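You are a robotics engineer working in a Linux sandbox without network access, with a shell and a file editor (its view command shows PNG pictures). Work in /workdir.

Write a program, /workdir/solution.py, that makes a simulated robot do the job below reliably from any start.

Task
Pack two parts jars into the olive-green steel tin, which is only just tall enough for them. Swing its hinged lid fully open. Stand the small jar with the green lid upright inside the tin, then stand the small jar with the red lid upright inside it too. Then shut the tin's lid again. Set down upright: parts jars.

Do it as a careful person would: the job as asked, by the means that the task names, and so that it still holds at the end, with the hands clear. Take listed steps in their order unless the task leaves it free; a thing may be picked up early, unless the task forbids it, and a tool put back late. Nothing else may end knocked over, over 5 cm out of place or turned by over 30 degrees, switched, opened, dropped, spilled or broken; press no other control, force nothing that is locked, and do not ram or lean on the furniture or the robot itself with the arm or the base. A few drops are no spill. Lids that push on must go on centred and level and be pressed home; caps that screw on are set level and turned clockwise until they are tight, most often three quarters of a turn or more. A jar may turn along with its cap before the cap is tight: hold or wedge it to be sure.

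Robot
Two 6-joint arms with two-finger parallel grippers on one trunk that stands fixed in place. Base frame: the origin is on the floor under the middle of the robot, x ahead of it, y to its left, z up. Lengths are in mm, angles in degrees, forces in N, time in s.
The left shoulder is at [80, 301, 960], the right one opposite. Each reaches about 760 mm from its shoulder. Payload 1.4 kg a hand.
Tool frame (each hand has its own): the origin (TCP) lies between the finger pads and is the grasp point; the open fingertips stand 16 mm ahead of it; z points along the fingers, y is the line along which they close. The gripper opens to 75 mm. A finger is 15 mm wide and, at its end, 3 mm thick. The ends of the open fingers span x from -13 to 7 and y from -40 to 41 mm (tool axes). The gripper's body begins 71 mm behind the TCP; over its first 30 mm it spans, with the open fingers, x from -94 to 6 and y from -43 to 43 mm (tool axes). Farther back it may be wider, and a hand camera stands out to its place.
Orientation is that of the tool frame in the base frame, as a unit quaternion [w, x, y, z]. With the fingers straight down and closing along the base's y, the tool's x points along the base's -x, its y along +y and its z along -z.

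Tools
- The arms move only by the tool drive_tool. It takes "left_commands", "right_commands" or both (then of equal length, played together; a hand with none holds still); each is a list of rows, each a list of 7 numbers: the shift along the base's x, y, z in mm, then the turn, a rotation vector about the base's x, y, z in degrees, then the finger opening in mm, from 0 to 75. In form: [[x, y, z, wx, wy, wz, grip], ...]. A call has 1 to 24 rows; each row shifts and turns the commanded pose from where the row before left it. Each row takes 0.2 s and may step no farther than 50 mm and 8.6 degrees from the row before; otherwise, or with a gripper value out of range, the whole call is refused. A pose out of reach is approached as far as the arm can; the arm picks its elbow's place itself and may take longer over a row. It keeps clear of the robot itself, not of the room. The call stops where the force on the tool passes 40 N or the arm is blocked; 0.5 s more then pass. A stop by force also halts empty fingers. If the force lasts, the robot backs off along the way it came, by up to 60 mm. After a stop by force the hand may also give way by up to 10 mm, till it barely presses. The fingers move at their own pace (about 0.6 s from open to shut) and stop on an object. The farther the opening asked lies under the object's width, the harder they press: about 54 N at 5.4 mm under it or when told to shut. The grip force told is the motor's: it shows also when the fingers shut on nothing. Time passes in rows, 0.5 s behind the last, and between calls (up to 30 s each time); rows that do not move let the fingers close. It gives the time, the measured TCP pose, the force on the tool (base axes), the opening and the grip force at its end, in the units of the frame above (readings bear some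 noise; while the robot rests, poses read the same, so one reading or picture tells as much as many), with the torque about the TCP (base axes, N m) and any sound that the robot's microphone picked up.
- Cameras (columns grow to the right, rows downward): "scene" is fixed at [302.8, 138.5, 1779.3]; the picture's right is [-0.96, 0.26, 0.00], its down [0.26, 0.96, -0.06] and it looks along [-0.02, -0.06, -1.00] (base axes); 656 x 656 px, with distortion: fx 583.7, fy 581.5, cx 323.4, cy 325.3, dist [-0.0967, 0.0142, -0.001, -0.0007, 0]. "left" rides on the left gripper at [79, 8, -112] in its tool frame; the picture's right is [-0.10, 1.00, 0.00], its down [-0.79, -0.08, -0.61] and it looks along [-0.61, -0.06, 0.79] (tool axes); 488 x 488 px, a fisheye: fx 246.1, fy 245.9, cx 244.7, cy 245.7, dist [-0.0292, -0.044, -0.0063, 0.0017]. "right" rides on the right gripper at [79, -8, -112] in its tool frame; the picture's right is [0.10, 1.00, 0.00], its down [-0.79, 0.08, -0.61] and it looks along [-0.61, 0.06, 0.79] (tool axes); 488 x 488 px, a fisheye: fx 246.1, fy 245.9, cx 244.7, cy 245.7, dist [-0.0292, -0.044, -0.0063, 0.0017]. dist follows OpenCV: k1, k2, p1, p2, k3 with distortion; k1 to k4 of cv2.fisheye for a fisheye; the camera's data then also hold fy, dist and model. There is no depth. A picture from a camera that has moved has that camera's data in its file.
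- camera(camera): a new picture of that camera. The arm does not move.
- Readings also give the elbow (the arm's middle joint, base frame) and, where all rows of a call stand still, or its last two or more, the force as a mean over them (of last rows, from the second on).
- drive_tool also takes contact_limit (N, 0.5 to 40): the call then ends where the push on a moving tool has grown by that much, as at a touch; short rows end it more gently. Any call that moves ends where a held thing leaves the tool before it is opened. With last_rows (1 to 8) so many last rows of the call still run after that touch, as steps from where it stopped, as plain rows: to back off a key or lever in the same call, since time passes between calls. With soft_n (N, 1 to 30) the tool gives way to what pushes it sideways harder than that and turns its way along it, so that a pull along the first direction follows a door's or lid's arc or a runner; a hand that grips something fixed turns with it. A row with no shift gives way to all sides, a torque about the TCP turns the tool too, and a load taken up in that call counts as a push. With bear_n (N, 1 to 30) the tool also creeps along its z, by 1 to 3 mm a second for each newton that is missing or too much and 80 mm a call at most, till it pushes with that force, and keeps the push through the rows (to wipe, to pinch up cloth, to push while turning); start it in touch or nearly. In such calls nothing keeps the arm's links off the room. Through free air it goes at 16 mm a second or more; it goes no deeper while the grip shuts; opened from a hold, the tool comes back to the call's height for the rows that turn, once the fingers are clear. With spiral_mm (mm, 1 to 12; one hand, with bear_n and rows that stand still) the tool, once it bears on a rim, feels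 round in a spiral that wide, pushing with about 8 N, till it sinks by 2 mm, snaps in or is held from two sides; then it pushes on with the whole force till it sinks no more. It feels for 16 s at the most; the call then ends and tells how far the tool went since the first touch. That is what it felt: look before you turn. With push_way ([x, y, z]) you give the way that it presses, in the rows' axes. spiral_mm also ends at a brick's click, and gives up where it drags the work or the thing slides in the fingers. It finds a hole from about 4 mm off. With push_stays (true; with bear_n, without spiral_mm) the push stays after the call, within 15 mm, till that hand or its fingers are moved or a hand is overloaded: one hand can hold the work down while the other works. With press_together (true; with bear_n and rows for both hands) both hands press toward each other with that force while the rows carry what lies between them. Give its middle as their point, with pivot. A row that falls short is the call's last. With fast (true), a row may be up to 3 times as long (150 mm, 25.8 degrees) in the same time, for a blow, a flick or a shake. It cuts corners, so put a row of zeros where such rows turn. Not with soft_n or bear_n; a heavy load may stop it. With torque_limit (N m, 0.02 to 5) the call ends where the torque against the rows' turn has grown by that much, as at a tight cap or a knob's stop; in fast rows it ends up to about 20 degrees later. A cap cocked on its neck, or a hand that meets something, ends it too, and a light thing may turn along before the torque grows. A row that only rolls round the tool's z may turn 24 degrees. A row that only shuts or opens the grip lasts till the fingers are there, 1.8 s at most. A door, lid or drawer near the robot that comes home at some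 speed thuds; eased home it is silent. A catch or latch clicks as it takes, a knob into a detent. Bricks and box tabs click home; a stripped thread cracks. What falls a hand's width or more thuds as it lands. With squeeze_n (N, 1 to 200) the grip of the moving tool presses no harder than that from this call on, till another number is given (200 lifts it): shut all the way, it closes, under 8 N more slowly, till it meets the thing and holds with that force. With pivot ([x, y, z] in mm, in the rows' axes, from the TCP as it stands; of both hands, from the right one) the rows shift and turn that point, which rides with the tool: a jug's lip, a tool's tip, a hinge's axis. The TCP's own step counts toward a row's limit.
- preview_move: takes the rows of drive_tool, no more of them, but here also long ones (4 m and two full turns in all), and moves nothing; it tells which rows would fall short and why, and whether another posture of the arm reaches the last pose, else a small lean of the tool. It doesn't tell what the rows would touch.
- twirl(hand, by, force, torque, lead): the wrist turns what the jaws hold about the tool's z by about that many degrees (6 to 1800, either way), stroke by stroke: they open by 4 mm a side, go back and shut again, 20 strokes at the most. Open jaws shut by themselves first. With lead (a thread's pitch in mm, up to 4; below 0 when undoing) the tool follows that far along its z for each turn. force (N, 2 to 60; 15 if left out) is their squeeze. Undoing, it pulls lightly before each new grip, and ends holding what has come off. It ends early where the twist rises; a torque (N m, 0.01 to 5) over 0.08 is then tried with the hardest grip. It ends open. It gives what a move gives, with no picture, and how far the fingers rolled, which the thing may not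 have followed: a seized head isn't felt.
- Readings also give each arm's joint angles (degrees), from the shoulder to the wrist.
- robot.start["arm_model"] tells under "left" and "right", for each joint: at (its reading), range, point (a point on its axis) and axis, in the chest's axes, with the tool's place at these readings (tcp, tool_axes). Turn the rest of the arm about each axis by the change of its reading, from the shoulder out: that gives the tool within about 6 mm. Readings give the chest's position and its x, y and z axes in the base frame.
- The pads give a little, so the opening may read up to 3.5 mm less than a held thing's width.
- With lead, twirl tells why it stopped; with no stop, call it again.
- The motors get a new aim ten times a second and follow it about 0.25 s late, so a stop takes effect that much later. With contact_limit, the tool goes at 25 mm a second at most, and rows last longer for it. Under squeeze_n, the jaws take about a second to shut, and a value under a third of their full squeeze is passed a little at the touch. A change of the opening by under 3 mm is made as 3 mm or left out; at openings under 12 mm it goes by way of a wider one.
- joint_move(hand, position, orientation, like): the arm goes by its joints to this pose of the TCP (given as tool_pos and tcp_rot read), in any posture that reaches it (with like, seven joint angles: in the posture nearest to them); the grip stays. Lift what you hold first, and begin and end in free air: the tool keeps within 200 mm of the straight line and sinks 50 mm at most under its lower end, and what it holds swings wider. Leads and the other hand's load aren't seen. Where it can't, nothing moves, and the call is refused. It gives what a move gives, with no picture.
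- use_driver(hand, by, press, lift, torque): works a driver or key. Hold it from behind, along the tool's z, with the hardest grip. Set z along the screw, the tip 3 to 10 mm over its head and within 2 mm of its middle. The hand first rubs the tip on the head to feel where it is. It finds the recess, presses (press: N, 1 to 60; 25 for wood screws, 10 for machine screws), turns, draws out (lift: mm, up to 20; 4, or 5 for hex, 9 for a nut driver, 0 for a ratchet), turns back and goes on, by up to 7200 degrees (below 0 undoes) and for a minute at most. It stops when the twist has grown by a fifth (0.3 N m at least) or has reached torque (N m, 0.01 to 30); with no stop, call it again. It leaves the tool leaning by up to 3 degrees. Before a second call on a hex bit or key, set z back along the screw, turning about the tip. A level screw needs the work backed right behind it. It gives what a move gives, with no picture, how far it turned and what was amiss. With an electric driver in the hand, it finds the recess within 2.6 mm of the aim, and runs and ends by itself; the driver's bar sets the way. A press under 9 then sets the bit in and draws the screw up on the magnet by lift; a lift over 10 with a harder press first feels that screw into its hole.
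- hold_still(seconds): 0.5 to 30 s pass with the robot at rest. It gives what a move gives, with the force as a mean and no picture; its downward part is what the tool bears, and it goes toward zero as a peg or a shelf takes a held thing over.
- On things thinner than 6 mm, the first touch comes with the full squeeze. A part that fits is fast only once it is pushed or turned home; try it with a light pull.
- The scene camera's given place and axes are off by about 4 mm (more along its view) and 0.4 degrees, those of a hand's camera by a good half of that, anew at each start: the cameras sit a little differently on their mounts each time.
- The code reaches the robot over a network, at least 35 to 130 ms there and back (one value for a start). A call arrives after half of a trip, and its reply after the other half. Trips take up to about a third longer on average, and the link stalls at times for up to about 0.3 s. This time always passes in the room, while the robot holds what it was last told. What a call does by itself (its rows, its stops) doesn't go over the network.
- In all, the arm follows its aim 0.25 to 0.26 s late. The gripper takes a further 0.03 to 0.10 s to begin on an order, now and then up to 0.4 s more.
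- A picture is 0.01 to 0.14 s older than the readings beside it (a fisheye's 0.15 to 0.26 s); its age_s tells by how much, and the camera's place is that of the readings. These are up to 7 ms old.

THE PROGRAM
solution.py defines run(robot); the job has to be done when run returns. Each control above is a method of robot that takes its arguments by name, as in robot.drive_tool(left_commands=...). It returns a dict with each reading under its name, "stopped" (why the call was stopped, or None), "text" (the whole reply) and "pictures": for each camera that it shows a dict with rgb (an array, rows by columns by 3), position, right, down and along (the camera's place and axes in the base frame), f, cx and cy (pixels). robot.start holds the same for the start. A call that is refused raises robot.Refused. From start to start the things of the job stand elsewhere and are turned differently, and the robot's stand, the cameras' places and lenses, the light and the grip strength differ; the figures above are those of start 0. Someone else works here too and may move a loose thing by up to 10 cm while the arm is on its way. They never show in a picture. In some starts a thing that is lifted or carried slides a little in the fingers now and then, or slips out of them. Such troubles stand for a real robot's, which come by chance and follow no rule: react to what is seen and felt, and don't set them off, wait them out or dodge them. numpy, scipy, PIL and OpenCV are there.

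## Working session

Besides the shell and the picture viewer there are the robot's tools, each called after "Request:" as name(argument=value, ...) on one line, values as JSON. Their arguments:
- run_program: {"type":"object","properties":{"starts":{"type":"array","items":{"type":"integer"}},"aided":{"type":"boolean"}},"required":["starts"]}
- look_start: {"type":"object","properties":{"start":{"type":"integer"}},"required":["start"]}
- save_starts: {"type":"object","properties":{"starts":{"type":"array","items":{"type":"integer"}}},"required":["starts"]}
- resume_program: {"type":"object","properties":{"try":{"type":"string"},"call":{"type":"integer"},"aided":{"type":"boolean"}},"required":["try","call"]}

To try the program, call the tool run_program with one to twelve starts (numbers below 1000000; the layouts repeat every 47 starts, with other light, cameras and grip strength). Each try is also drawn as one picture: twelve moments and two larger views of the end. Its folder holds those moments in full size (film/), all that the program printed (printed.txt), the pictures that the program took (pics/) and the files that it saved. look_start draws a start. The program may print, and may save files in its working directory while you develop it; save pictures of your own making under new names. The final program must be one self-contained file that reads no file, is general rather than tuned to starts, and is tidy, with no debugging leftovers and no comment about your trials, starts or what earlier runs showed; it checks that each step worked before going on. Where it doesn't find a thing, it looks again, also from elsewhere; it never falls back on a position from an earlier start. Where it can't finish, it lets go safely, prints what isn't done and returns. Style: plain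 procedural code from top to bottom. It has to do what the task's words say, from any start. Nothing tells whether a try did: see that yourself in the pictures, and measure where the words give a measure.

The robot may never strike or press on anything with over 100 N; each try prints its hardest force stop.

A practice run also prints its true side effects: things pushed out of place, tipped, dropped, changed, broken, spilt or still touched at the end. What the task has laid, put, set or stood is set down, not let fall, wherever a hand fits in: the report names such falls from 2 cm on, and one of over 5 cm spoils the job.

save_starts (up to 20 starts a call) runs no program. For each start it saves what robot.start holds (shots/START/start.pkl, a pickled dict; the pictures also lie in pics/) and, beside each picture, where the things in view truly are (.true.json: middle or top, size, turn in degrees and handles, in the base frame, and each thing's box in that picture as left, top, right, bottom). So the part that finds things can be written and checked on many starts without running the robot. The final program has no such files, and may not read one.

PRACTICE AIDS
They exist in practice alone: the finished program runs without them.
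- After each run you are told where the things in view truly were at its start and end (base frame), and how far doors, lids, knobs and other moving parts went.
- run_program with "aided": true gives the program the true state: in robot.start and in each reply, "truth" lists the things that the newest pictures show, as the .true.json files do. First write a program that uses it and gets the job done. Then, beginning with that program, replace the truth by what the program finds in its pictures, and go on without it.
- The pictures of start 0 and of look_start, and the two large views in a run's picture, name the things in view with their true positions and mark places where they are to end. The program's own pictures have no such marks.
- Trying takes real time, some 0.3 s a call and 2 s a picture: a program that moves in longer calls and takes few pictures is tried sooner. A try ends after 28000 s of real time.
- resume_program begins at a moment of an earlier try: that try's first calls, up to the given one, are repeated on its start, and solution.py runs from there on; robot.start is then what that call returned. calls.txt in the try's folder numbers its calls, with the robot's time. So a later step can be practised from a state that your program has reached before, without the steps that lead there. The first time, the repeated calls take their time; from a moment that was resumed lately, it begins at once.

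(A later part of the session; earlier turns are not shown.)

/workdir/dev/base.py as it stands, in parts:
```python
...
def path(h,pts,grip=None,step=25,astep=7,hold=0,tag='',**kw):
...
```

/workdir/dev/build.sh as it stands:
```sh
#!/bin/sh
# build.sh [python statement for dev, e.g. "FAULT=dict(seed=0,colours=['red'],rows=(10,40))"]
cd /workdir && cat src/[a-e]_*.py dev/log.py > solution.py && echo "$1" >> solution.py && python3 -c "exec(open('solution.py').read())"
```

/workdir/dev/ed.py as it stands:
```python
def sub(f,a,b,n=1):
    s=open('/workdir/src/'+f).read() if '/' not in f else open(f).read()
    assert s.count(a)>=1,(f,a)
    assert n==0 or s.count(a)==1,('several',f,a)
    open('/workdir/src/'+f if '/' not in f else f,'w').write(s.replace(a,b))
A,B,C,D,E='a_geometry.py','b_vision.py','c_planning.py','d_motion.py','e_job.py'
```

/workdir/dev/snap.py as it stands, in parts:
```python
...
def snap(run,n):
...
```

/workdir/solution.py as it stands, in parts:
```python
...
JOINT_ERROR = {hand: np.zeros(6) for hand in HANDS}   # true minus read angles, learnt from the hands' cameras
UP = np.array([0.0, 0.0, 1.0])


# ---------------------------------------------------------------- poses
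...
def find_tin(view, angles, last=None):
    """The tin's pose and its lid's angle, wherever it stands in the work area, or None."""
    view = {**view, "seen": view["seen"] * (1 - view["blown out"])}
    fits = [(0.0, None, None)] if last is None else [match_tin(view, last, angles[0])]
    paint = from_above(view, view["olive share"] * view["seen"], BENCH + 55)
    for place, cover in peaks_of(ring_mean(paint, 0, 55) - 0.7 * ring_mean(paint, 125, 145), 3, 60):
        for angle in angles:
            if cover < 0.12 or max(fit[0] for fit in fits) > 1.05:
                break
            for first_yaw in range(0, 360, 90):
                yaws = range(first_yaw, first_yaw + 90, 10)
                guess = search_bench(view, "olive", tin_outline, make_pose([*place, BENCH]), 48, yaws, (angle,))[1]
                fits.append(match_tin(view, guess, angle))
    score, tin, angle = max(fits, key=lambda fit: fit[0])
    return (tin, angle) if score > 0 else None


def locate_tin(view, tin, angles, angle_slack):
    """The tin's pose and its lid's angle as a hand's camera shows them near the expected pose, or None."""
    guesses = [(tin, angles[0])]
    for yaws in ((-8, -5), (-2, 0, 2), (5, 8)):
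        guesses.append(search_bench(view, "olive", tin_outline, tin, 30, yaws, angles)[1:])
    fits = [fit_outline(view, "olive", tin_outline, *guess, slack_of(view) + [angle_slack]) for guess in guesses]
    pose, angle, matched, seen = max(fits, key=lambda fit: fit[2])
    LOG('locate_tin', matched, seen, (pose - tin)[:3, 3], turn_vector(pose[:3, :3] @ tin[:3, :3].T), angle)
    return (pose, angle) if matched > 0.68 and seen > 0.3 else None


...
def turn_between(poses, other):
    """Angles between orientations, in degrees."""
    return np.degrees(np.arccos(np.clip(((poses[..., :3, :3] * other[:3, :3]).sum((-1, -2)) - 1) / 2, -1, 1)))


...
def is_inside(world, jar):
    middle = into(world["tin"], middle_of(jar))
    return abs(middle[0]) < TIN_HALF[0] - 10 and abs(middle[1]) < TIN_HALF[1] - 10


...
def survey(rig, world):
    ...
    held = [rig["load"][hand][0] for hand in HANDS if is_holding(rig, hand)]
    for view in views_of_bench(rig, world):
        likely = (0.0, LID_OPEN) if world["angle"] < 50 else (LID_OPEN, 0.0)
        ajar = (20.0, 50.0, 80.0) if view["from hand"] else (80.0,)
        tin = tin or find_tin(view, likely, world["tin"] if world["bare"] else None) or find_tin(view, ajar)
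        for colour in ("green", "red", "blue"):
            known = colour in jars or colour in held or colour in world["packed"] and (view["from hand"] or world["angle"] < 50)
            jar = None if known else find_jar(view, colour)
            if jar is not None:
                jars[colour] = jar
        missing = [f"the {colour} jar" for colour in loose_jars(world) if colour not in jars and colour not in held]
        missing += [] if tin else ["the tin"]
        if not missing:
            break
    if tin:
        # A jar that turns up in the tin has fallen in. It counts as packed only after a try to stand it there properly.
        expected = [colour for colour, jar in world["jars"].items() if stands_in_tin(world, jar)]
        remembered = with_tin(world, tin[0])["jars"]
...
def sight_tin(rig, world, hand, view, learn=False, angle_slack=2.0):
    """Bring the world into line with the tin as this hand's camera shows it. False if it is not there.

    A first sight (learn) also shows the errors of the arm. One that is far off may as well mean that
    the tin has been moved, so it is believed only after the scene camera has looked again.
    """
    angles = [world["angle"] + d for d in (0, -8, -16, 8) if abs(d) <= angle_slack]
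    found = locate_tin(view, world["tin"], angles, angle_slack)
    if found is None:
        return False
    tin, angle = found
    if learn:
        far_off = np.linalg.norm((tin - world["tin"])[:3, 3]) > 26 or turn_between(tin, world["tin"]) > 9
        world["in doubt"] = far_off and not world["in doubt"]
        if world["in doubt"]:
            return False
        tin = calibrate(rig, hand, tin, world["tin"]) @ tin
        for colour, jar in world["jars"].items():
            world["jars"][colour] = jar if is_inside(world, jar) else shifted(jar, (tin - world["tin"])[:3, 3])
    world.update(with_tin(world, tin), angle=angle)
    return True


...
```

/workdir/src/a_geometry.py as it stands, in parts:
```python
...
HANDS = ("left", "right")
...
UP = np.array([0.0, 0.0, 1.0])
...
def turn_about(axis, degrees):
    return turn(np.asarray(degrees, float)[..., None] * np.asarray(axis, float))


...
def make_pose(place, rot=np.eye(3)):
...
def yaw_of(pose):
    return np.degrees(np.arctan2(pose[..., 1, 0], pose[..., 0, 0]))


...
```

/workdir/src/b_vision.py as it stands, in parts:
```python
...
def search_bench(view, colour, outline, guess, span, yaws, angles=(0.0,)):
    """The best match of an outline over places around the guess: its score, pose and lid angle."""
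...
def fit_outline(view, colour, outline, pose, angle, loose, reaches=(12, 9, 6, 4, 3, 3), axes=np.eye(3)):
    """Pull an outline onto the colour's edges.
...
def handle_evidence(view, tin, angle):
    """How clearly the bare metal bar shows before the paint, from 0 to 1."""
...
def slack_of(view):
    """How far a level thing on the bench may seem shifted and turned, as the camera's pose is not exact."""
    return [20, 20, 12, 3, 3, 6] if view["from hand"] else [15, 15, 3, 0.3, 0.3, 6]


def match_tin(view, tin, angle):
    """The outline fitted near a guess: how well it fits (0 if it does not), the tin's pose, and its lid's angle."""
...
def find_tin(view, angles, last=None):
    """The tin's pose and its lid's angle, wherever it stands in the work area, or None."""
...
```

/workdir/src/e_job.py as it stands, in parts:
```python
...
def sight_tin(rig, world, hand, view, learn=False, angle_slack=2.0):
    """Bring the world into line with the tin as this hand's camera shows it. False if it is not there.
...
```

```bash
cd /workdir; cat dev/snap.py dev/sh.py dev/vt.py; head -30 runs/024_start70785/log.txt | cut -c1-220; python3 dev/sh.py 024_start70785 480 1 2 3
```

```text
exec(open('/workdir/dev/vt.py').read())
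def LOG(*a): pass
DEV_FIND=False
for _n in ('c_planning','d_motion'): exec(open(f'/workdir/src/{_n}.py').read())
def snap(run,n):
    d=pickle.load(open(f'/workdir/runs/{run}/snap{n:03d}.pkl','rb'))
    for h in HANDS: JOINT_ERROR[h]=d['err'][h]
    class R:
        Refused=KeyError
        def drive_tool(self,**k): return d["r"]
        def camera(self,camera): return {'pictures':{camera:d['pic']}}
    rig={"robot":R(),"reading":d["r"],"opening":{h:0 for h in HANDS},"trim":{},"aim":{}}
    return look(rig,d['cam']),d,rig
def things(d):
    t=d['truth'];t=t.get('things',t) if isinstance(t,dict) else t
    return t
def save(name,ims,h=None):
    h=h or max(i.shape[0] for i in ims)
    cv2.imwrite(name,np.hstack([cv2.resize(i,(int(i.shape[1]*h/i.shape[0]),h),interpolation=cv2.INTER_AREA) for i in ims])[...,::-1])
# sh.py RUN SIZE n n n ... : raw snaps side by side
import sys,pickle,cv2,numpy as np
run=sys.argv[1];sz=int(sys.argv[2]);ims=[]
for n in sys.argv[3:]:
    d=pickle.load(open(f'/workdir/runs/{run}/snap{int(n):03d}.pkl','rb'));i=cv2.resize(np.asarray(d['pic']['rgb']),(sz,sz),interpolation=cv2.INTER_AREA if sz<488 else cv2.INTER_CUBIC)
    cv2.putText(i,f"{n} {d['cam']}",(2,14),0,0.5,(255,255,0),1);ims.append(i)
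c=min(len(ims),max(1,1500//sz))
while len(ims)%c: ims.append(ims[0]*0)
cv2.imwrite('/workdir/pics/a.png',np.vstack([np.hstack(ims[i:i+c]) for i in range(0,len(ims),c)])[...,::-1])
import sys,pickle,json,glob,time
DEV_FIND=True
LOG=lambda *a:None
exec(open('/workdir/src/a_geometry.py').read());exec(open('/workdir/src/b_vision.py').read())
np.set_printoptions(precision=1,suppress=True,linewidth=170)
half_turn=lambda d:(d+180.)%360-180
def rpose(r,h):
    w,x,y,z=r[h+'_tcp_rot'];return make_pose(r[h+'_tool_pos'],Rotation.from_quat([x,y,z,w]).as_matrix())
def arms_of(r): return {h:(rpose(r,h),r[h+'_width']) for h in HANDS}
def true_tin(things):
    L=[t for t in things if t['name']=='battery tin lid'][0]
    B=[t for t in things if t['name']=='steel battery tin' and 'centre' in t]
    ax=-unit(np.array(L['axis']));yaw=np.degrees(np.arctan2(ax[1],ax[0]))
    R=turn_about(UP,yaw);c=np.array(L['pivot'])-R@HINGE
    if B: c=(c+np.array(B[0]['centre']))/2
    c[2]=750
    return make_pose(c,R),L['now']
def draw(view,rgb,items,sc=2):
    im=cv2.resize(rgb,None,fx=sc,fy=sc,interpolation=cv2.INTER_CUBIC).copy()
    m=cv2.resize(view['seen'],None,fx=sc,fy=sc)<0.5;im[m]=(im[m]*0.6+np.array([0,0,60])).astype(np.uint8)
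    for pts,col in items:
        for u,v in project(view,pts): cv2.circle(im,(int(round((u+.5)*sc-.5)),int(round((v+.5)*sc-.5))),1,col,-1)
    return im
def barpts(tin,a): return apply(lid_frame(tin,a),[BAR+[x,0,0] for x in (-22,-11,0,11,22)])
def shot(s):
    th={}
    for c in ['left','right','scene']:
        for t in json.load(open(f'/workdir/shots/{s}/pics/000_{c}.true.json'))['things']: th[t['name']+('_top' if 'top' in t else '')]=t
    return pickle.load(open(f'/workdir/shots/{s}/start.pkl','rb')),th

def view_of(pic,r):
    v={**make_view(pic),'from hand':pic.get('model')=='fisheye'}
    for h,(p,o) in arms_of(r).items(): v=masked(v,*body_balls(h,p,o))
    return v
   0.0 travel left 1.00 79.04 79.04 79.75 [[ 268. 112. 1012.] [ 320. 273. 1016.] [ 271. 426. 1017.] [ 260. 440. 1017.]]
   0.0 NOTE fault plan (red 39)
   4.8 travel right 1.00 79.79 79.75 79.75 [[ 260. -462. 1010.] [ 258. -451. 1014.] [ 260. -441. 1017.] [ 260. -440. 1017.]]
   7.4 SNAP 1 scene call 3
   7.4 TRUTH lid=-0.0 red=[380.0, 140.0, 802.0] yaw -45.0
   7.4 survey () ([448.9 -32.8] -130.42 -0.12) {green:[ 616.5 -103.9 808. ] red:[377. 138.1 808. ]} ()
   7.4 tin place 1.87
   7.4 travel right 1.00 79.71 49.64 56.74 [[ 278. -433. 1015.] [ 415. -290. 977.] [ 420. -45. 907.] [ 409. -16. 898.]]
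  15.9 SNAP 2 right call 6
  15.9 TRUTH lid=-0.0 steel=[447.0, -25.0, 781.0] yaw 51.0 red=[380.0, 140.0, 802.0] yaw -45.0 green=[621.0, -100.0, 802.0] yaw -45.0
  15.9 locate_tin 0.73 0.86 [-0.6 0.4 5.4] [-0.9 1.2 0.8] -0.26
  15.9 calibrate right [-0. 0.5 0.2 -1.3 -0.1 0.8]
  19.7 SNAP 3 right call 10
  19.7 TRUTH lid=-0.0 steel=[447.0, -25.0, 781.0] yaw 51.0 red=[380.0, 140.0, 802.0] yaw -45.0 green=[621.0, -100.0, 802.0] yaw -45.0
  19.7 locate_tin 0.69 0.83 [ 0.3 -1.3 0.8] [ 0. -0.2 0. ] -0.52
  25.4 pinch False 0.00 [-1.2 -0. -0.6]
  29.0 travel right 1.00 36.84 36.69 79.75 [[ 426. -43. 901.] [ 420. -291. 976.] [ 279. -434. 1015.] [ 260. -440. 1017.]]
  34.0 SNAP 4 scene call 17
  34.0 TRUTH lid=-0.0
  34.0 travel left 1.00 79.72 79.72 79.75 [[ 256. 445. 1018.] [ 217. 487. 1018.] [ 169. 519. 1017.] [ 163. 522. 1017.]]
  38.8 travel right 1.00 79.71 79.71 79.75 [[ 256. -446. 1018.] [ 217. -488. 1018.] [ 169. -519. 1017.] [ 163. -522. 1017.]]
  41.6 SNAP 5 scene call 20
  41.6 TRUTH lid=-0.0
  41.6 travel left 1.00 79.69 79.69 79.75 [[ 181. 514. 1017.] [ 319. 394. 1019.] [ 345. 193. 1024.] [ 339. 170. 1025.]]
  49.4 SNAP 6 left call 23
  49.4 TRUTH lid=-0.0 red=[380.0, 140.0, 802.0] yaw -45.0 steel=[447.0, -25.0, 781.0] yaw 51.0
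  49.4 survey () ([441.8 -20.2] 49.20 -0.58) {green:[ 616.6 -104. 808. ] red:[376.8 138.1 808. ] blue:[ 680.9 -150.4 808. ]} ()
  49.4 travel left 1.00 79.76 79.75 79.75 [[ 341. 185. 1023.] [ 335. 324. 1019.] [ 270. 431. 1017.] [ 260. 440. 1017.]]
  54.8 tin place 1.45
  54.8 travel left 1.00 79.73 56.07 56.07 [[ 282. 430. 1016.] [ 443. 267. 984.] [ 462. -7. 909.] [ 451. -38. 898.]]
```

View /workdir/pics/a.png

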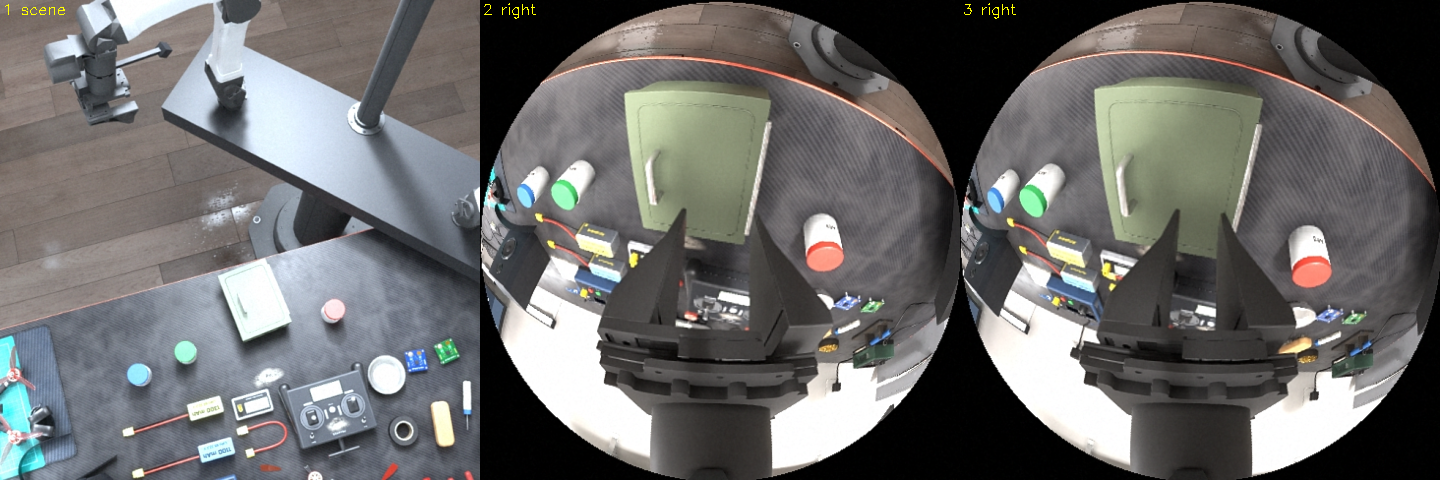

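```bash
cd /workdir; ls runs | sed 's/_start.*//' | sort | uniq -c | tr '\n' ' '; cat > dev/t36.py <<'EOF'
exec(open('/workdir/dev/snap.py').read())
import os,re
FL=make_pose([0,0,0],turn_about(UP,180))
rows=[]
for run in sorted(os.listdir('/workdir/runs')):
    if int(run[:3])<19 or not os.path.exists(f'/workdir/runs/{run}/log.txt'): continue
    L=open(f'/workdir/runs/{run}/log.txt').read().split('\n')
    tin=None;snapn=None;done=0
    for l in L:
        m=re.search(r'SNAP (\d+) (\w+)',l)
        if m: snapn=(int(m[1]),m[2])
        m=re.search(r'survey \(\) \(\[\s*(\S+)\s+(\S+?)\s*\] (\S+) (\S+)\)',l)
        if m and tin is None:
            tin=make_pose([float(m[1]),float(m[2]),750],turn_about(UP,float(m[3])))
            v,d,rig=snap(run,snapn[0])
            vb={**v,'seen':v['seen']*(1-v['blown out'])}
            out=[]
            for vv in (v,vb):
                for t in (tin,tin@FL):
                    s,p,a=match_tin(vv,t,0.0); out.append(f'{s:.2f}/{handle_evidence(vv,p,0):.2f}')
            print(run,snapn[1],*out,end=' | ')
        if 'locate_tin' in l and tin is not None:
            v,d,rig=snap(run,snapn[0])
            for t in (tin,tin@FL):
                guesses=[(t,0.)]+[search_bench(v,'olive',tin_outline,t,30,y,(0.,))[1:] for y in ((-8,-5),(-2,0,2),(5,8))]
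                f=max((fit_outline(v,'olive',tin_outline,*g,slack_of(v)+[1.]) for g in guesses),key=lambda f:f[2])
                print(f'{f[2]:.2f}/{handle_evidence(v,f[0],f[1]):.2f}',end=' ')
            print(); break
EOF
timeout 550 python3 dev/t36.py
```

```text
      1 003       1 004       1 005       3 006       3 007       1 008       6 009      12 010      10 011      12 012       1 013       1 014       1 015       1 016       1 017       1 018       1 019       1 020       8 021       1 022       6 023       3 024 021_start165489 left 0.93/0.00 0.80/0.02 0.93/0.00 0.80/0.02 | 0.95/0.86 0.77/0.01 
021_start170329 left 1.12/0.43 0.00/0.00 1.12/0.43 0.00/0.00 | 0.92/0.84 0.72/0.02 
021_start25548 scene 1.17/0.62 0.74/0.02 1.17/0.62 0.74/0.02 | 0.91/0.82 0.75/0.02 
021_start262469 scene 1.19/0.70 0.78/0.02 1.19/0.70 0.78/0.02 | 0.93/0.80 0.73/0.00 
021_start295464 scene 1.17/0.58 0.87/0.02 1.17/0.58 0.87/0.02 | 0.97/0.80 0.78/0.02 
021_start725465 scene 1.16/0.53 0.86/0.02 1.16/0.53 0.86/0.02 | 0.98/0.83 0.70/0.00 
021_start879445 scene 1.16/0.54 0.85/0.02 1.16/0.54 0.85/0.02 | 0.90/0.73 0.74/0.02 
021_start888997 scene 1.18/0.59 0.87/0.02 1.18/0.59 0.87/0.02 | 0.94/0.83 0.77/0.00 
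023_start202860 scene 1.17/0.56 0.87/0.02 1.17/0.56 0.87/0.02 | 0.91/0.80 0.74/0.02 
023_start209540 scene 0.93/0.39 0.00/0.05 0.93/0.39 0.00/0.05 | 0.93/0.75 0.69/0.02 
023_start70785 scene 0.00/0.16 0.00/0.13 0.00/0.00 0.00/0.00 | 0.91/0.82 0.67/0.01 
023_start851698 scene 1.16/0.58 0.88/0.02 1.16/0.58 0.88/0.02 | 0.91/0.82 0.75/0.02 
023_start910172 scene 1.11/0.56 0.86/0.02 1.11/0.56 0.86/0.02 | 0.95/0.30 0.81/0.01 
023_start931775 scene 1.19/0.60 0.87/0.02 1.19/0.60 0.87/0.02 | 0.96/0.87 0.74/0.01 
024_start209540 scene 0.94/0.38 0.00/0.04 0.94/0.38 0.00/0.04 | 0.94/0.74 0.70/0.02 
024_start70785 scene 0.00/0.13 0.00/0.14 0.00/0.00 0.00/0.00 | 0.73/0.02 0.93/0.81 
024_start910172 scene 1.11/0.57 0.86/0.02 1.11/0.57 0.86/0.02 | 0.94/0.27 0.83/0.01 
```

```bash
cd /workdir; cp -r src src_v4; cat > /tmp/e.py <<'EOF'
exec(open('/workdir/dev/ed.py').read())
sub(A,'''UP = np.array([0.0, 0.0, 1.0])
''','''UP = np.array([0.0, 0.0, 1.0])
HALF_TURN = np.diag([-1.0, -1.0, 1.0, 1.0])
''')
sub(B,'''    score, tin, angle = max(fits, key=lambda fit: fit[0])
    return (tin, angle) if score > 0 else None
''','''    score, tin, angle = max(fits, key=lambda fit: fit[0])
    if score == 0:
        return None
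    if last is not None and abs(angle) < 3 and handle_evidence(view, tin, angle) < 0.25:
        # Where its handle does not show, the shut tin looks alike from both sides.
        tin = tin @ HALF_TURN if tin[:3, 0] @ last[:3, 0] < -0.8 else tin
    return tin, angle
''')
sub(B,'''def locate_tin(view, tin, angles, angle_slack):
    """The tin's pose and its lid's angle as a hand's camera shows them near the expected pose, or None."""
    guesses = [(tin, angles[0])]
    for yaws in ((-8, -5), (-2, 0, 2), (5, 8)):
        guesses.append(search_bench(view, "olive", tin_outline, tin, 30, yaws, angles)[1:])
    fits = [fit_outline(view, "olive", tin_outline, *guess, slack_of(view) + [angle_slack]) for guess in guesses]
    pose, angle, matched, seen = max(fits, key=lambda fit: fit[2])
''','''def locate_tin(view, tin, angles, angle_slack, either_way=False):
    """The tin's pose and its lid's angle as a hand's camera shows them near the expected pose, or None."""
    guesses = [(tin, angles[0])]
    for yaws in [(-8, -5), (-2, 0, 2), (5, 8)] + either_way * [(172, 175), (178, 180, 182), (185, 188)]:
        guesses.append(search_bench(view, "olive", tin_outline, tin, 30, yaws, angles)[1:])
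    fits = [fit_outline(view, "olive", tin_outline, *guess, slack_of(view) + [angle_slack]) for guess in guesses]
    pose, angle, matched, seen = max(fits, key=lambda fit: fit[2] + either_way * 0.2 * handle_evidence(view, *fit[:2]))
''')
sub(E,'''    found = locate_tin(view, world["tin"], angles, angle_slack)
    if found is None:
        return False
    tin, angle = found
    if learn:
''','''    found = locate_tin(view, world["tin"], angles, angle_slack, either_way=learn and world["angle"] < 3)
    if found is None:
        return False
    tin, angle = found
    if turn_between(tin, world["tin"]) > 90:
        world["tin"] = world["tin"] @ HALF_TURN
        return False
    if learn:
''')
sub(E,'''        if jar is not None:
            yaw = turn_vector''','''        if jar is None and distance < 65 and is_inside(world, known):
            break   # from this near, the tin's wall may hide it
        if jar is not None:
            yaw = turn_vector''')
EOF
python3 /tmp/e.py && dev/build.sh; tail -3 solution.py
```

```text
def run(robot):
    _run(_Spy(robot)); LOG('END cpu', _tm.process_time())
```

Request:
run_program(starts=[70785,165489,170329])

```text
start 70785: the program crashed; ended at 37 s after 13 calls; force stops 0; side effects: none; picture: runs/025_start70785/film.png
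truly, at the start (base frame, mm): battery tin lid middle [451.0, -29.0, 814.0], turned to -0.0 degrees (shut 0.0, open 100.0); M5 parts jar middle [621.0, -100.0, 777.0], turned -45.0 degrees; M3 parts jar middle [380.0, 140.0, 777.0], turned -45.0 degrees; red jar lid middle [380.0, 140.0, 802.0], turned -45.0 degrees; steel battery tin middle [447.0, -25.0, 781.0], turned 51.0 degrees; radio throttle stick middle [536.0, 262.0, 811.0], turned to -25.0 degrees (shut -25.0, open 25.0); parts dish middle [447.0, 309.0, 762.0], turned -45.0 degrees; circuit board middle [385.0, 357.0, 756.0], turned -53.0 degrees; radio yaw gimbal middle [544.0, 270.0, 788.0], turned to 0.0 degrees (shut -25.0, open 25.0); radio power button middle [574.0, 235.0, 792.0], slid to -0.0 (shut 0.0, open 2.0); circuit board middle [332.0, 410.0, 756.0], turned -39.0 degrees; radio controller middle [579.0, 240.0, 774.0], turned -45.0 degrees; radio pitch stick middle [609.0, 205.0, 814.0], turned to -0.0 degrees (shut -25.0, open 25.0); radio roll gimbal middle [609.0, 205.0, 788.0], turned to 0.0 degrees (shut -25.0, open 25.0)
truly, at the end (base frame, mm): battery tin lid middle [451.0, -29.0, 814.0], turned to -0.0 degrees (shut 0.0, open 100.0); M5 parts jar middle [621.0, -100.0, 777.0], turned -45.0 degrees; M3 parts jar middle [380.0, 140.0, 777.0], turned -45.0 degrees; steel battery tin middle [447.0, -25.0, 781.0], turned 51.0 degrees; green jar lid middle [621.0, -100.0, 802.0], turned -45.0 degrees; red jar lid middle [380.0, 140.0, 802.0], turned -45.0 degrees; battery checker middle [647.0, 82.0, 766.0], turned 45.0 degrees; yellow battery middle [704.0, -3.0, 768.0], turned -45.0 degrees; radio pitch stick middle [609.0, 205.0, 814.0], turned to -0.0 degrees (shut -25.0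, open 25.0); blue jar lid middle [713.0, -164.0, 802.0], turned -45.0 degrees; radio roll gimbal middle [609.0, 205.0, 788.0], turned to 0.0 degrees (shut -25.0, open 25.0); radio power button middle [574.0, 235.0, 792.0], slid to -0.0 (shut 0.0, open 2.0); M2 parts jar middle [713.0, -164.0, 777.0], turned -45.0 degrees; charge lead plug middle [706.0, 89.0, 754.0], turned -135.0 degrees; radio controller middle [579.0, 240.0, 774.0], turned -45.0 degrees; radio throttle stick middle [536.0, 262.0, 811.0], turned to -25.0 degrees (shut -25.0, open 25.0)
truly, parts that move: battery tin lid turns from 0 (shut) to 100 (open) degrees: -0 at the start, -0 to -0 on the way, -0 at the end; radio throttle stick turns from -25 (shut) to 25 (open) degrees: -25 at the start, -25 to -25 on the way, -25 at the end; radio yaw gimbal turns from -25 (shut) to 25 (open) degrees: 0 at the start, 0 to 0 on the way, 0 at the end; radio power button slides from 0 (shut) to 2 (open) mm: -0 at the start, -0 to -0 on the way, -0 at the end; radio pitch stick turns from -25 (shut) to 25 (open) degrees: -0 at the start, -0 to -0 on the way, -0 at the end; radio roll gimbal turns from -25 (shut) to 25 (open) degrees: 0 at the start, 0 to 0 on the way, 0 at the end; soldering station switch turns from -20 (shut) to 20 (open) degrees: -20 at the start, -20 to -20 on the way, -20 at the end; brass wool slides from 0 (shut) to 7 (open) mm: -0 at the start, -0 to -0 on the way, -0 at the end
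Traceback (most recent call last):
  File "solution.py", line 1582, in run
    _run(_Spy(robot)); LOG('END cpu', _tm.process_time())
    ~~~~^^^^^^^^^^^^^
  File "solution.py", line 1501, in run
    touched = lead_handle(rig, world, place, LID_OPEN if place is world["tin"] else 0.0)
  File "solution.py", line 1303, in lead_handle
    first, way = way[0], pinch_handle(rig, world, hand, way, step, end_angle)
                         ~~~~~~~~~~~~^^^^^^^^^^^^^^^^^^^^^^^^^^^^^^^^^^^^^^^^
  File "solution.py", line 1280, in pinch_handle
    if not sight_tin(rig, world, hand, look(rig, hand), learn=distance == 60, angle_slack=4.0 if world["angle"] > 3 else 1.0):
           ~~~~~~~~~^^^^^^^^^^^^^^^^^^^^^^^^^^^^^^^^^^^^^^^^^^^^^^^^^^^^^^^^^^^^^^^^^^^^^^^^^^^^^^^^^^^^^^^^^^^^^^^^^^^^^^^^^
  File "solution.py", line 1240, in sight_tin
    found = locate_tin(view, world["tin"], angles, angle_slack, either_way=learn and world["angle"] < 3)
  File "solution.py", line 489, in locate_tin
    for yaws in [(-8, -5), (-2, 0, 2), (5, 8)] + either_way * [(172, 175), (178, 180, 182), (185, 188)]:
                                                 ~~~~~~~~~~~^~~~~~~~~~~~~~~~~~~~~~~~~~~~~~~~~~~~~~~~~~~
TypeError: can't multiply sequence by non-int of type 'numpy.bool'

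start 165489: the program crashed; ended at 65 s after 14 calls; force stops 0; side effects: none; picture: runs/025_start165489/film.png
truly, at the start (base frame, mm): battery tin lid middle [580.0, -44.0, 814.0], turned to -0.0 degrees (shut 0.0, open 100.0); M5 parts jar middle [610.0, -190.0, 777.0], turned -90.0 degrees; M3 parts jar middle [610.0, 150.0, 777.0], turned -90.0 degrees; green jar lid middle [610.0, -190.0, 802.0], turned -90.0 degrees; steel battery tin middle [574.0, -43.0, 781.0], turned 77.0 degrees; red jar lid middle [610.0, 150.0, 802.0], turned -90.0 degrees; blue jar lid middle [630.0, -300.0, 802.0], turned -90.0 degrees; M2 parts jar middle [630.0, -300.0, 777.0], turned -90.0 degrees
truly, at the end (base frame, mm): battery tin lid middle [580.0, -44.0, 814.0], turned to -0.0 degrees (shut 0.0, open 100.0); M5 parts jar middle [610.0, -190.0, 777.0], turned -90.0 degrees; M3 parts jar middle [610.0, 150.0, 777.0], turned -90.0 degrees; steel battery tin middle [574.0, -43.0, 781.0], turned 77.0 degrees; green jar lid middle [610.0, -190.0, 802.0], turned -90.0 degrees; blue jar lid middle [630.0, -300.0, 802.0], turned -90.0 degrees; M2 parts jar middle [630.0, -300.0, 777.0], turned -90.0 degrees; red jar lid middle [610.0, 150.0, 802.0], turned -90.0 degrees; battery checker middle [815.0, -200.0, 766.0], turned 0.0 degrees; radio pitch stick middle [876.0, -86.0, 814.0], turned to -0.0 degrees (shut -25.0, open 25.0); radio throttle stick middle [864.0, 6.0, 811.0], turned to -25.0 degrees (shut -25.0, open 25.0); radio power button middle [872.0, -40.0, 792.0], slid to -0.0 (shut 0.0, open 2.0); radio roll gimbal middle [876.0, -86.0, 788.0], turned to 0.0 degrees (shut -25.0, open 25.0); radio controller middle [878.0, -40.0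, 774.0], turned -90.0 degrees; radio yaw gimbal middle [876.0, 6.0, 788.0], turned to 0.0 degrees (shut -25.0, open 25.0); radio beeper switch middle [908.0, -98.0, 803.0], turned to -20.0 degrees (shut -20.0, open 20.0)
truly, parts that move: battery tin lid turns from 0 (shut) to 100 (open) degrees: -0 at the start, -0 to -0 on the way, -0 at the end; radio pitch stick turns from -25 (shut) to 25 (open) degrees: -0 at the start, -0 to -0 on the way, -0 at the end; radio roll gimbal turns from -25 (shut) to 25 (open) degrees: 0 at the start, 0 to 0 on the way, 0 at the end; radio power button slides from 0 (shut) to 2 (open) mm: -0 at the start, -0 to -0 on the way, -0 at the end; radio throttle stick turns from -25 (shut) to 25 (open) degrees: -25 at the start, -25 to -25 on the way, -25 at the end; radio yaw gimbal turns from -25 (shut) to 25 (open) degrees: 0 at the start, 0 to 0 on the way, 0 at the end; radio beeper switch turns from -20 (shut) to 20 (open) degrees: -20 at the start, -20 to -20 on the way, -20 at the end
Traceback (most recent call last):
  File "solution.py", line 1582, in run
    _run(_Spy(robot)); LOG('END cpu', _tm.process_time())
    ~~~~^^^^^^^^^^^^^
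  File "solution.py", line 1501, in run
    touched = lead_handle(rig, world, place, LID_OPEN if place is world["tin"] else 0.0)
  File "solution.py", line 1303, in lead_handle
    first, way = way[0], pinch_handle(rig, world, hand, way, step, end_angle)
                         ~~~~~~~~~~~~^^^^^^^^^^^^^^^^^^^^^^^^^^^^^^^^^^^^^^^^
  File "solution.py", line 1280, in pinch_handle
    if not sight_tin(rig, world, hand, look(rig, hand), learn=distance == 60, angle_slack=4.0 if world["angle"] > 3 else 1.0):
           ~~~~~~~~~^^^^^^^^^^^^^^^^^^^^^^^^^^^^^^^^^^^^^^^^^^^^^^^^^^^^^^^^^^^^^^^^^^^^^^^^^^^^^^^^^^^^^^^^^^^^^^^^^^^^^^^^^
  File "solution.py", line 1240, in sight_tin
    found = locate_tin(view, world["tin"], angles, angle_slack, either_way=learn and world["angle"] < 3)
  File "solution.py", line 489, in locate_tin
    for yaws in [(-8, -5), (-2, 0, 2), (5, 8)] + either_way * [(172, 175), (178, 180, 182), (185, 188)]:
                                                 ~~~~~~~~~~~^~~~~~~~~~~~~~~~~~~~~~~~~~~~~~~~~~~~~~~~~~~
TypeError: can't multiply sequence by non-int of type 'numpy.bool'

start 170329: the program crashed; ended at 68 s after 13 calls; force stops 0; side effects: none; picture: runs/025_start170329/film.png
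truly, at the start (base frame, mm): battery tin lid middle [546.0, 69.0, 814.0], turned to -0.0 degrees (shut 0.0, open 100.0); M5 parts jar middle [636.0, -85.0, 777.0], turned -45.0 degrees; M3 parts jar middle [396.0, 156.0, 777.0], turned -45.0 degrees; red jar lid middle [396.0, 156.0, 802.0], turned -45.0 degrees; circuit board middle [421.0, 392.0, 756.0], turned -53.0 degrees; parts dish middle [483.0, 344.0, 762.0], turned -45.0 degrees; circuit board middle [368.0, 445.0, 756.0], turned -39.0 degrees; radio throttle stick middle [571.0, 297.0, 811.0], turned to -25.0 degrees (shut -25.0, open 25.0); steel battery tin middle [550.0, 72.0, 781.0], turned -53.0 degrees; radio yaw gimbal middle [580.0, 305.0, 788.0], turned to 0.0 degrees (shut -25.0, open 25.0); radio power button middle [610.0, 270.0, 792.0], slid to -0.0 (shut 0.0, open 2.0); radio arm switch middle [594.0, 337.0, 803.0], turned to -20.0 degrees (shut -20.0, open 20.0); radio controller middle [614.0, 275.0, 774.0], turned -45.0 degrees; radio pitch stick middle [645.0, 240.0, 814.0], turned to -0.0 degrees (shut -25.0, open 25.0); green jar lid middle [636.0, -85.0, 802.0], turned -45.0 degrees; radio roll gimbal middle [645.0, 240.0, 788.0], turned to 0.0 degrees (shut -25.0, open 25.0)
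truly, at the end (base frame, mm): battery tin lid middle [546.0, 69.0, 814.0], turned to -0.0 degrees (shut 0.0, open 100.0); M5 parts jar middle [636.0, -85.0, 777.0], turned -45.0 degrees; M3 parts jar middle [396.0, 156.0, 777.0], turned -45.0 degrees; steel battery tin middle [550.0, 72.0, 781.0], turned -53.0 degrees; red jar lid middle [396.0, 156.0, 802.0], turned -45.0 degrees; radio pitch stick middle [645.0, 240.0, 814.0], turned to -0.0 degrees (shut -25.0, open 25.0); battery checker middle [682.0, 117.0, 766.0], turned 45.0 degrees; radio roll gimbal middle [645.0, 240.0, 788.0], turned to 0.0 degrees (shut -25.0, open 25.0); radio power button middle [610.0, 270.0, 792.0], slid to -0.0 (shut 0.0, open 2.0); green jar lid middle [636.0, -85.0, 802.0], turned -45.0 degrees; radio throttle stick middle [571.0, 297.0, 811.0], turned to -25.0 degrees (shut -25.0, open 25.0); radio controller middle [614.0, 275.0, 774.0], turned -45.0 degrees; radio beeper switch middle [676.0, 255.0, 803.0], turned to -20.0 degrees (shut -20.0, open 20.0); radio yaw gimbal middle [580.0, 305.0, 788.0], turned to 0.0 degrees (shut -25.0, open 25.0); yellow battery middle [739.0, 32.0, 768.0], turned -45.0 degrees; charge lead middle [720.0, 181.0, 753.0]
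truly, parts that move: battery tin lid turns from 0 (shut) to 100 (open) degrees: -0 at the start, -0 to -0 on the way, -0 at the end; radio throttle stick turns from -25 (shut) to 25 (open) degrees: -25 at the start, -25 to -25 on the way, -25 at the end; radio yaw gimbal turns from -25 (shut) to 25 (open) degrees: 0 at the start, 0 to 0 on the way, 0 at the end; radio power button slides from 0 (shut) to 2 (open) mm: -0 at the start, -0 to -0 on the way, -0 at the end; radio arm switch turns from -20 (shut) to 20 (open) degrees: -20 at the start, -20 to -20 on the way, -20 at the end; radio pitch stick turns from -25 (shut) to 25 (open) degrees: -0 at the start, -0 to -0 on the way, -0 at the end; radio roll gimbal turns from -25 (shut) to 25 (open) degrees: 0 at the start, 0 to 0 on the way, 0 at the end; soldering station switch turns from -20 (shut) to 20 (open) degrees: -20 at the start, -20 to -20 on the way, -20 at the end
Traceback (most recent call last):
  File "solution.py", line 1582, in run
    _run(_Spy(robot)); LOG('END cpu', _tm.process_time())
    ~~~~^^^^^^^^^^^^^
  File "solution.py", line 1501, in run
    touched = lead_handle(rig, world, place, LID_OPEN if place is world["tin"] else 0.0)
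  File "solution.py", line 1303, in lead_handle
    first, way = way[0], pinch_handle(rig, world, hand, way, step, end_angle)
                         ~~~~~~~~~~~~^^^^^^^^^^^^^^^^^^^^^^^^^^^^^^^^^^^^^^^^
  File "solution.py", line 1280, in pinch_handle
    if not sight_tin(rig, world, hand, look(rig, hand), learn=distance == 60, angle_slack=4.0 if world["angle"] > 3 else 1.0):
           ~~~~~~~~~^^^^^^^^^^^^^^^^^^^^^^^^^^^^^^^^^^^^^^^^^^^^^^^^^^^^^^^^^^^^^^^^^^^^^^^^^^^^^^^^^^^^^^^^^^^^^^^^^^^^^^^^^
  File "solution.py", line 1240, in sight_tin
    found = locate_tin(view, world["tin"], angles, angle_slack, either_way=learn and world["angle"] < 3)
  File "solution.py", line 489, in locate_tin
    for yaws in [(-8, -5), (-2, 0, 2), (5, 8)] + either_way * [(172, 175), (178, 180, 182), (185, 188)]:
                                                 ~~~~~~~~~~~^~~~~~~~~~~~~~~~~~~~~~~~~~~~~~~~~~~~~~~~~~~
TypeError: can't multiply sequence by non-int of type 'numpy.bool'
```

```bash
cd /workdir; cat > /tmp/e.py <<'EOF'
exec(open('/workdir/dev/ed.py').read())
sub(B,'''    for yaws in [(-8, -5), (-2, 0, 2), (5, 8)] + either_way * [(172, 175), (178, 180, 182), (185, 188)]:
        guesses.append(search_bench(view, "olive", tin_outline, tin, 30, yaws, angles)[1:])
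''','''    for guess in [tin, tin @ HALF_TURN] if either_way else [tin]:
        guesses += [search_bench(view, "olive", tin_outline, guess, 30, yaws, angles)[1:] for yaws in ((-8, -5), (-2, 0, 2), (5, 8))]
''')
EOF
python3 /tmp/e.py && dev/build.sh; cat > dev/t37.py <<'EOF'
exec(open('/workdir/dev/snap.py').read());exec(open('/workdir/src/e_job.py').read())
for run,yaw in (('024_start70785',-130.4),('024_start70785',49.6)):
    v,d,rig=snap(run,2); rig['doubt']={h:np.eye(6) for h in HANDS}
    w={'tin':make_pose([448.9,-32.8,750],turn_about(UP,yaw)),'angle':np.float64(-0.1),'jars':{},'packed':[],'bare':[],'in doubt':False}
    t=time.time();print(sight_tin(rig,w,'right',v,learn=True,angle_slack=1.0),w['tin'][:3,3],yaw_of(w['tin']),time.time()-t)
    v,d,rig=snap(run,1)
    r=find_tin(v,(0.0,100.),w['tin']);print(r and (r[0][:3,3],yaw_of(r[0]),r[1]))
EOF
python3 dev/t37.py
```

```text
False [448.9 -32.8 750. ] 49.600000000050784 0.1521897315979004
(array([448.9, -32.8, 750. ]), np.float64(49.58408124696714), np.float64(-0.11844591644687225))
True [448.8 -30.6 751.2] 49.916490447842826 0.13881921768188477
(array([445.3, -30.1, 750. ]), np.float64(50.3447651815122), np.float64(0.6509554989237617))
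```

Request:
run_program(starts=[70785,165489,170329])

```text
start 70785: the program ran to its end; ended at 260 s after 147 calls; force stops 0; side effects: none; picture: runs/026_start70785/film.png
truly, at the start (base frame, mm): battery tin lid middle [451.0, -29.0, 814.0], turned to -0.0 degrees (shut 0.0, open 100.0); M5 parts jar middle [621.0, -100.0, 777.0], turned -45.0 degrees; M3 parts jar middle [380.0, 140.0, 777.0], turned -45.0 degrees; red jar lid middle [380.0, 140.0, 802.0], turned -45.0 degrees; steel battery tin middle [447.0, -25.0, 781.0], turned 51.0 degrees; radio throttle stick middle [536.0, 262.0, 811.0], turned to -25.0 degrees (shut -25.0, open 25.0); parts dish middle [447.0, 309.0, 762.0], turned -45.0 degrees; circuit board middle [385.0, 357.0, 756.0], turned -53.0 degrees; radio yaw gimbal middle [544.0, 270.0, 788.0], turned to 0.0 degrees (shut -25.0, open 25.0); radio power button middle [574.0, 235.0, 792.0], slid to -0.0 (shut 0.0, open 2.0); circuit board middle [332.0, 410.0, 756.0], turned -39.0 degrees; radio controller middle [579.0, 240.0, 774.0], turned -45.0 degrees; radio pitch stick middle [609.0, 205.0, 814.0], turned to -0.0 degrees (shut -25.0, open 25.0); radio roll gimbal middle [609.0, 205.0, 788.0], turned to 0.0 degrees (shut -25.0, open 25.0)
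truly, at the end (base frame, mm): battery tin lid middle [445.0, -22.0, 814.0], turned to -0.0 degrees (shut 0.0, open 100.0); steel battery tin top [441.0, -18.0, 752.0], turned 51.0 degrees; circuit board middle [332.0, 410.0, 756.0], turned -39.0 degrees; circuit board middle [385.0, 357.0, 756.0], turned -53.0 degrees; solder wire tube middle [419.0, 501.0, 757.0], turned 25.0 degrees; nail brush middle [484.0, 463.0, 767.0], turned 35.0 degrees; parts dish middle [447.0, 309.0, 762.0], turned -45.0 degrees; brass wool tip cleaner middle [477.0, 598.0, 761.0], turned -45.0 degrees; insulating tape middle [537.0, 396.0, 759.0], turned -45.0 degrees; radio throttle stick middle [536.0, 262.0, 811.0], turned to -25.0 degrees (shut -25.0, open 25.0); radio yaw gimbal middle [544.0, 270.0, 788.0], turned to 0.0 degrees (shut -25.0, open 25.0); radio power button middle [574.0, 235.0, 792.0], slid to -0.0 (shut 0.0, open 2.0)
truly, parts that move: battery tin lid turns from 0 (shut) to 100 (open) degrees: -0 at the start, -0 to 100 on the way, -0 at the end; radio throttle stick turns from -25 (shut) to 25 (open) degrees: -25 at the start, -25 to -25 on the way, -25 at the end; radio yaw gimbal turns from -25 (shut) to 25 (open) degrees: 0 at the start, 0 to 0 on the way, 0 at the end; radio power button slides from 0 (shut) to 2 (open) mm: -0 at the start, -0 to -0 on the way, -0 at the end; radio pitch stick turns from -25 (shut) to 25 (open) degrees: -0 at the start, -0 to -0 on the way, -0 at the end; radio roll gimbal turns from -25 (shut) to 25 (open) degrees: 0 at the start, 0 to 0 on the way, 0 at the end; soldering station switch turns from -20 (shut) to 20 (open) degrees: -20 at the start, -20 to -20 on the way, -20 at the end; brass wool slides from 0 (shut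) to 7 (open) mm: -0 at the start, -0 to -0 on the way, -0 at the end
Done: both jars stand in the tin and its lid is shut.

start 165489: the program ran to its end; ended at 397 s after 209 calls; force stops 0; side effects: none; picture: runs/026_start165489/film.png
truly, at the start (base frame, mm): battery tin lid middle [580.0, -44.0, 814.0], turned to -0.0 degrees (shut 0.0, open 100.0); M5 parts jar middle [610.0, -190.0, 777.0], turned -90.0 degrees; M3 parts jar middle [610.0, 150.0, 777.0], turned -90.0 degrees; green jar lid middle [610.0, -190.0, 802.0], turned -90.0 degrees; steel battery tin middle [574.0, -43.0, 781.0], turned 77.0 degrees; red jar lid middle [610.0, 150.0, 802.0], turned -90.0 degrees; blue jar lid middle [630.0, -300.0, 802.0], turned -90.0 degrees; M2 parts jar middle [630.0, -300.0, 777.0], turned -90.0 degrees
truly, at the end (base frame, mm): battery tin lid middle [576.0, -38.0, 814.0], turned to -0.0 degrees (shut 0.0, open 100.0); M5 parts jar middle [577.0, -78.0, 779.0], turned -11.0 degrees; M3 parts jar middle [589.0, -2.0, 779.0], turned -130.0 degrees; blue jar lid middle [630.0, -300.0, 802.0], turned -90.0 degrees
truly, parts that move: battery tin lid turns from 0 (shut) to 100 (open) degrees: -0 at the start, -0 to 98.4 on the way, -0 at the end; radio pitch stick turns from -25 (shut) to 25 (open) degrees: -0 at the start, -0 to -0 on the way, -0 at the end; radio roll gimbal turns from -25 (shut) to 25 (open) degrees: 0 at the start, 0 to 0 on the way, 0 at the end; radio power button slides from 0 (shut) to 2 (open) mm: -0 at the start, -0 to -0 on the way, -0 at the end; radio throttle stick turns from -25 (shut) to 25 (open) degrees: -25 at the start, -25 to -25 on the way, -25 at the end; radio yaw gimbal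 turns from -25 (shut) to 25 (open) degrees: 0 at the start, 0 to 0 on the way, 0 at the end; radio arm switch turns from -20 (shut) to 20 (open) degrees: -20 at the start, -20 to -20 on the way, -20 at the end
Done: both jars stand in the tin and its lid is shut.

start 170329: the program ran to its end; ended at 456 s after 206 calls; force stops 0; side effects: none; picture: runs/026_start170329/film.png
truly, at the start (base frame, mm): battery tin lid middle [546.0, 69.0, 814.0], turned to -0.0 degrees (shut 0.0, open 100.0); M5 parts jar middle [636.0, -85.0, 777.0], turned -45.0 degrees; M3 parts jar middle [396.0, 156.0, 777.0], turned -45.0 degrees; red jar lid middle [396.0, 156.0, 802.0], turned -45.0 degrees; circuit board middle [421.0, 392.0, 756.0], turned -53.0 degrees; parts dish middle [483.0, 344.0, 762.0], turned -45.0 degrees; circuit board middle [368.0, 445.0, 756.0], turned -39.0 degrees; radio throttle stick middle [571.0, 297.0, 811.0], turned to -25.0 degrees (shut -25.0, open 25.0); steel battery tin middle [550.0, 72.0, 781.0], turned -53.0 degrees; radio yaw gimbal middle [580.0, 305.0, 788.0], turned to 0.0 degrees (shut -25.0, open 25.0); radio power button middle [610.0, 270.0, 792.0], slid to -0.0 (shut 0.0, open 2.0); radio arm switch middle [594.0, 337.0, 803.0], turned to -20.0 degrees (shut -20.0, open 20.0); radio controller middle [614.0, 275.0, 774.0], turned -45.0 degrees; radio pitch stick middle [645.0, 240.0, 814.0], turned to -0.0 degrees (shut -25.0, open 25.0); green jar lid middle [636.0, -85.0, 802.0], turned -45.0 degrees; radio roll gimbal middle [645.0, 240.0, 788.0], turned to 0.0 degrees (shut -25.0, open 25.0)
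truly, at the end (base frame, mm): battery tin lid middle [555.0, 74.0, 814.0], turned to -0.0 degrees (shut 0.0, open 100.0); circuit board middle [368.0, 445.0, 756.0], turned -39.0 degrees; soldering iron middle [384.0, 624.0, 790.0], turned 45.0 degrees; circuit board middle [421.0, 392.0, 756.0], turned -53.0 degrees; solder wire tube middle [455.0, 537.0, 757.0], turned 25.0 degrees; iron stand middle [375.0, 615.0, 775.0], turned -45.0 degrees; soldering iron cord middle [214.0, 647.0, 756.0]; parts dish middle [483.0, 344.0, 762.0], turned -45.0 degrees; nail brush middle [520.0, 499.0, 767.0], turned 35.0 degrees; radio throttle stick middle [571.0, 297.0, 811.0], turned to -25.0 degrees (shut -25.0, open 25.0); insulating tape middle [573.0, 431.0, 759.0], turned -45.0 degrees; radio arm switch middle [594.0, 337.0, 803.0], turned to -20.0 degrees (shut -20.0, open 20.0); brass wool tip cleaner middle [513.0, 633.0, 761.0], turned -45.0 degrees; radio yaw gimbal middle [580.0, 305.0, 788.0], turned to 0.0 degrees (shut -25.0, open 25.0); radio power button middle [610.0, 270.0, 792.0], slid to -0.0 (shut 0.0, open 2.0)
truly, parts that move: battery tin lid turns from 0 (shut) to 100 (open) degrees: -0 at the start, -0 to 99.6 on the way, -0 at the end; radio throttle stick turns from -25 (shut) to 25 (open) degrees: -25 at the start, -25 to -25 on the way, -25 at the end; radio yaw gimbal turns from -25 (shut) to 25 (open) degrees: 0 at the start, 0 to 0 on the way, 0 at the end; radio power button slides from 0 (shut) to 2 (open) mm: -0 at the start, -0 to -0 on the way, -0 at the end; radio arm switch turns from -20 (shut) to 20 (open) degrees: -20 at the start, -20 to -20 on the way, -20 at the end; radio pitch stick turns from -25 (shut) to 25 (open) degrees: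 -0 at the start, -0 to -0 on the way, -0 at the end; radio roll gimbal turns from -25 (shut) to 25 (open) degrees: 0 at the start, 0 to 0 on the way, 0 at the end; soldering station switch turns from -20 (shut) to 20 (open) degrees: -20 at the start, -20 to -20 on the way, -20 at the end
Done: both jars stand in the tin and its lid is shut.
```

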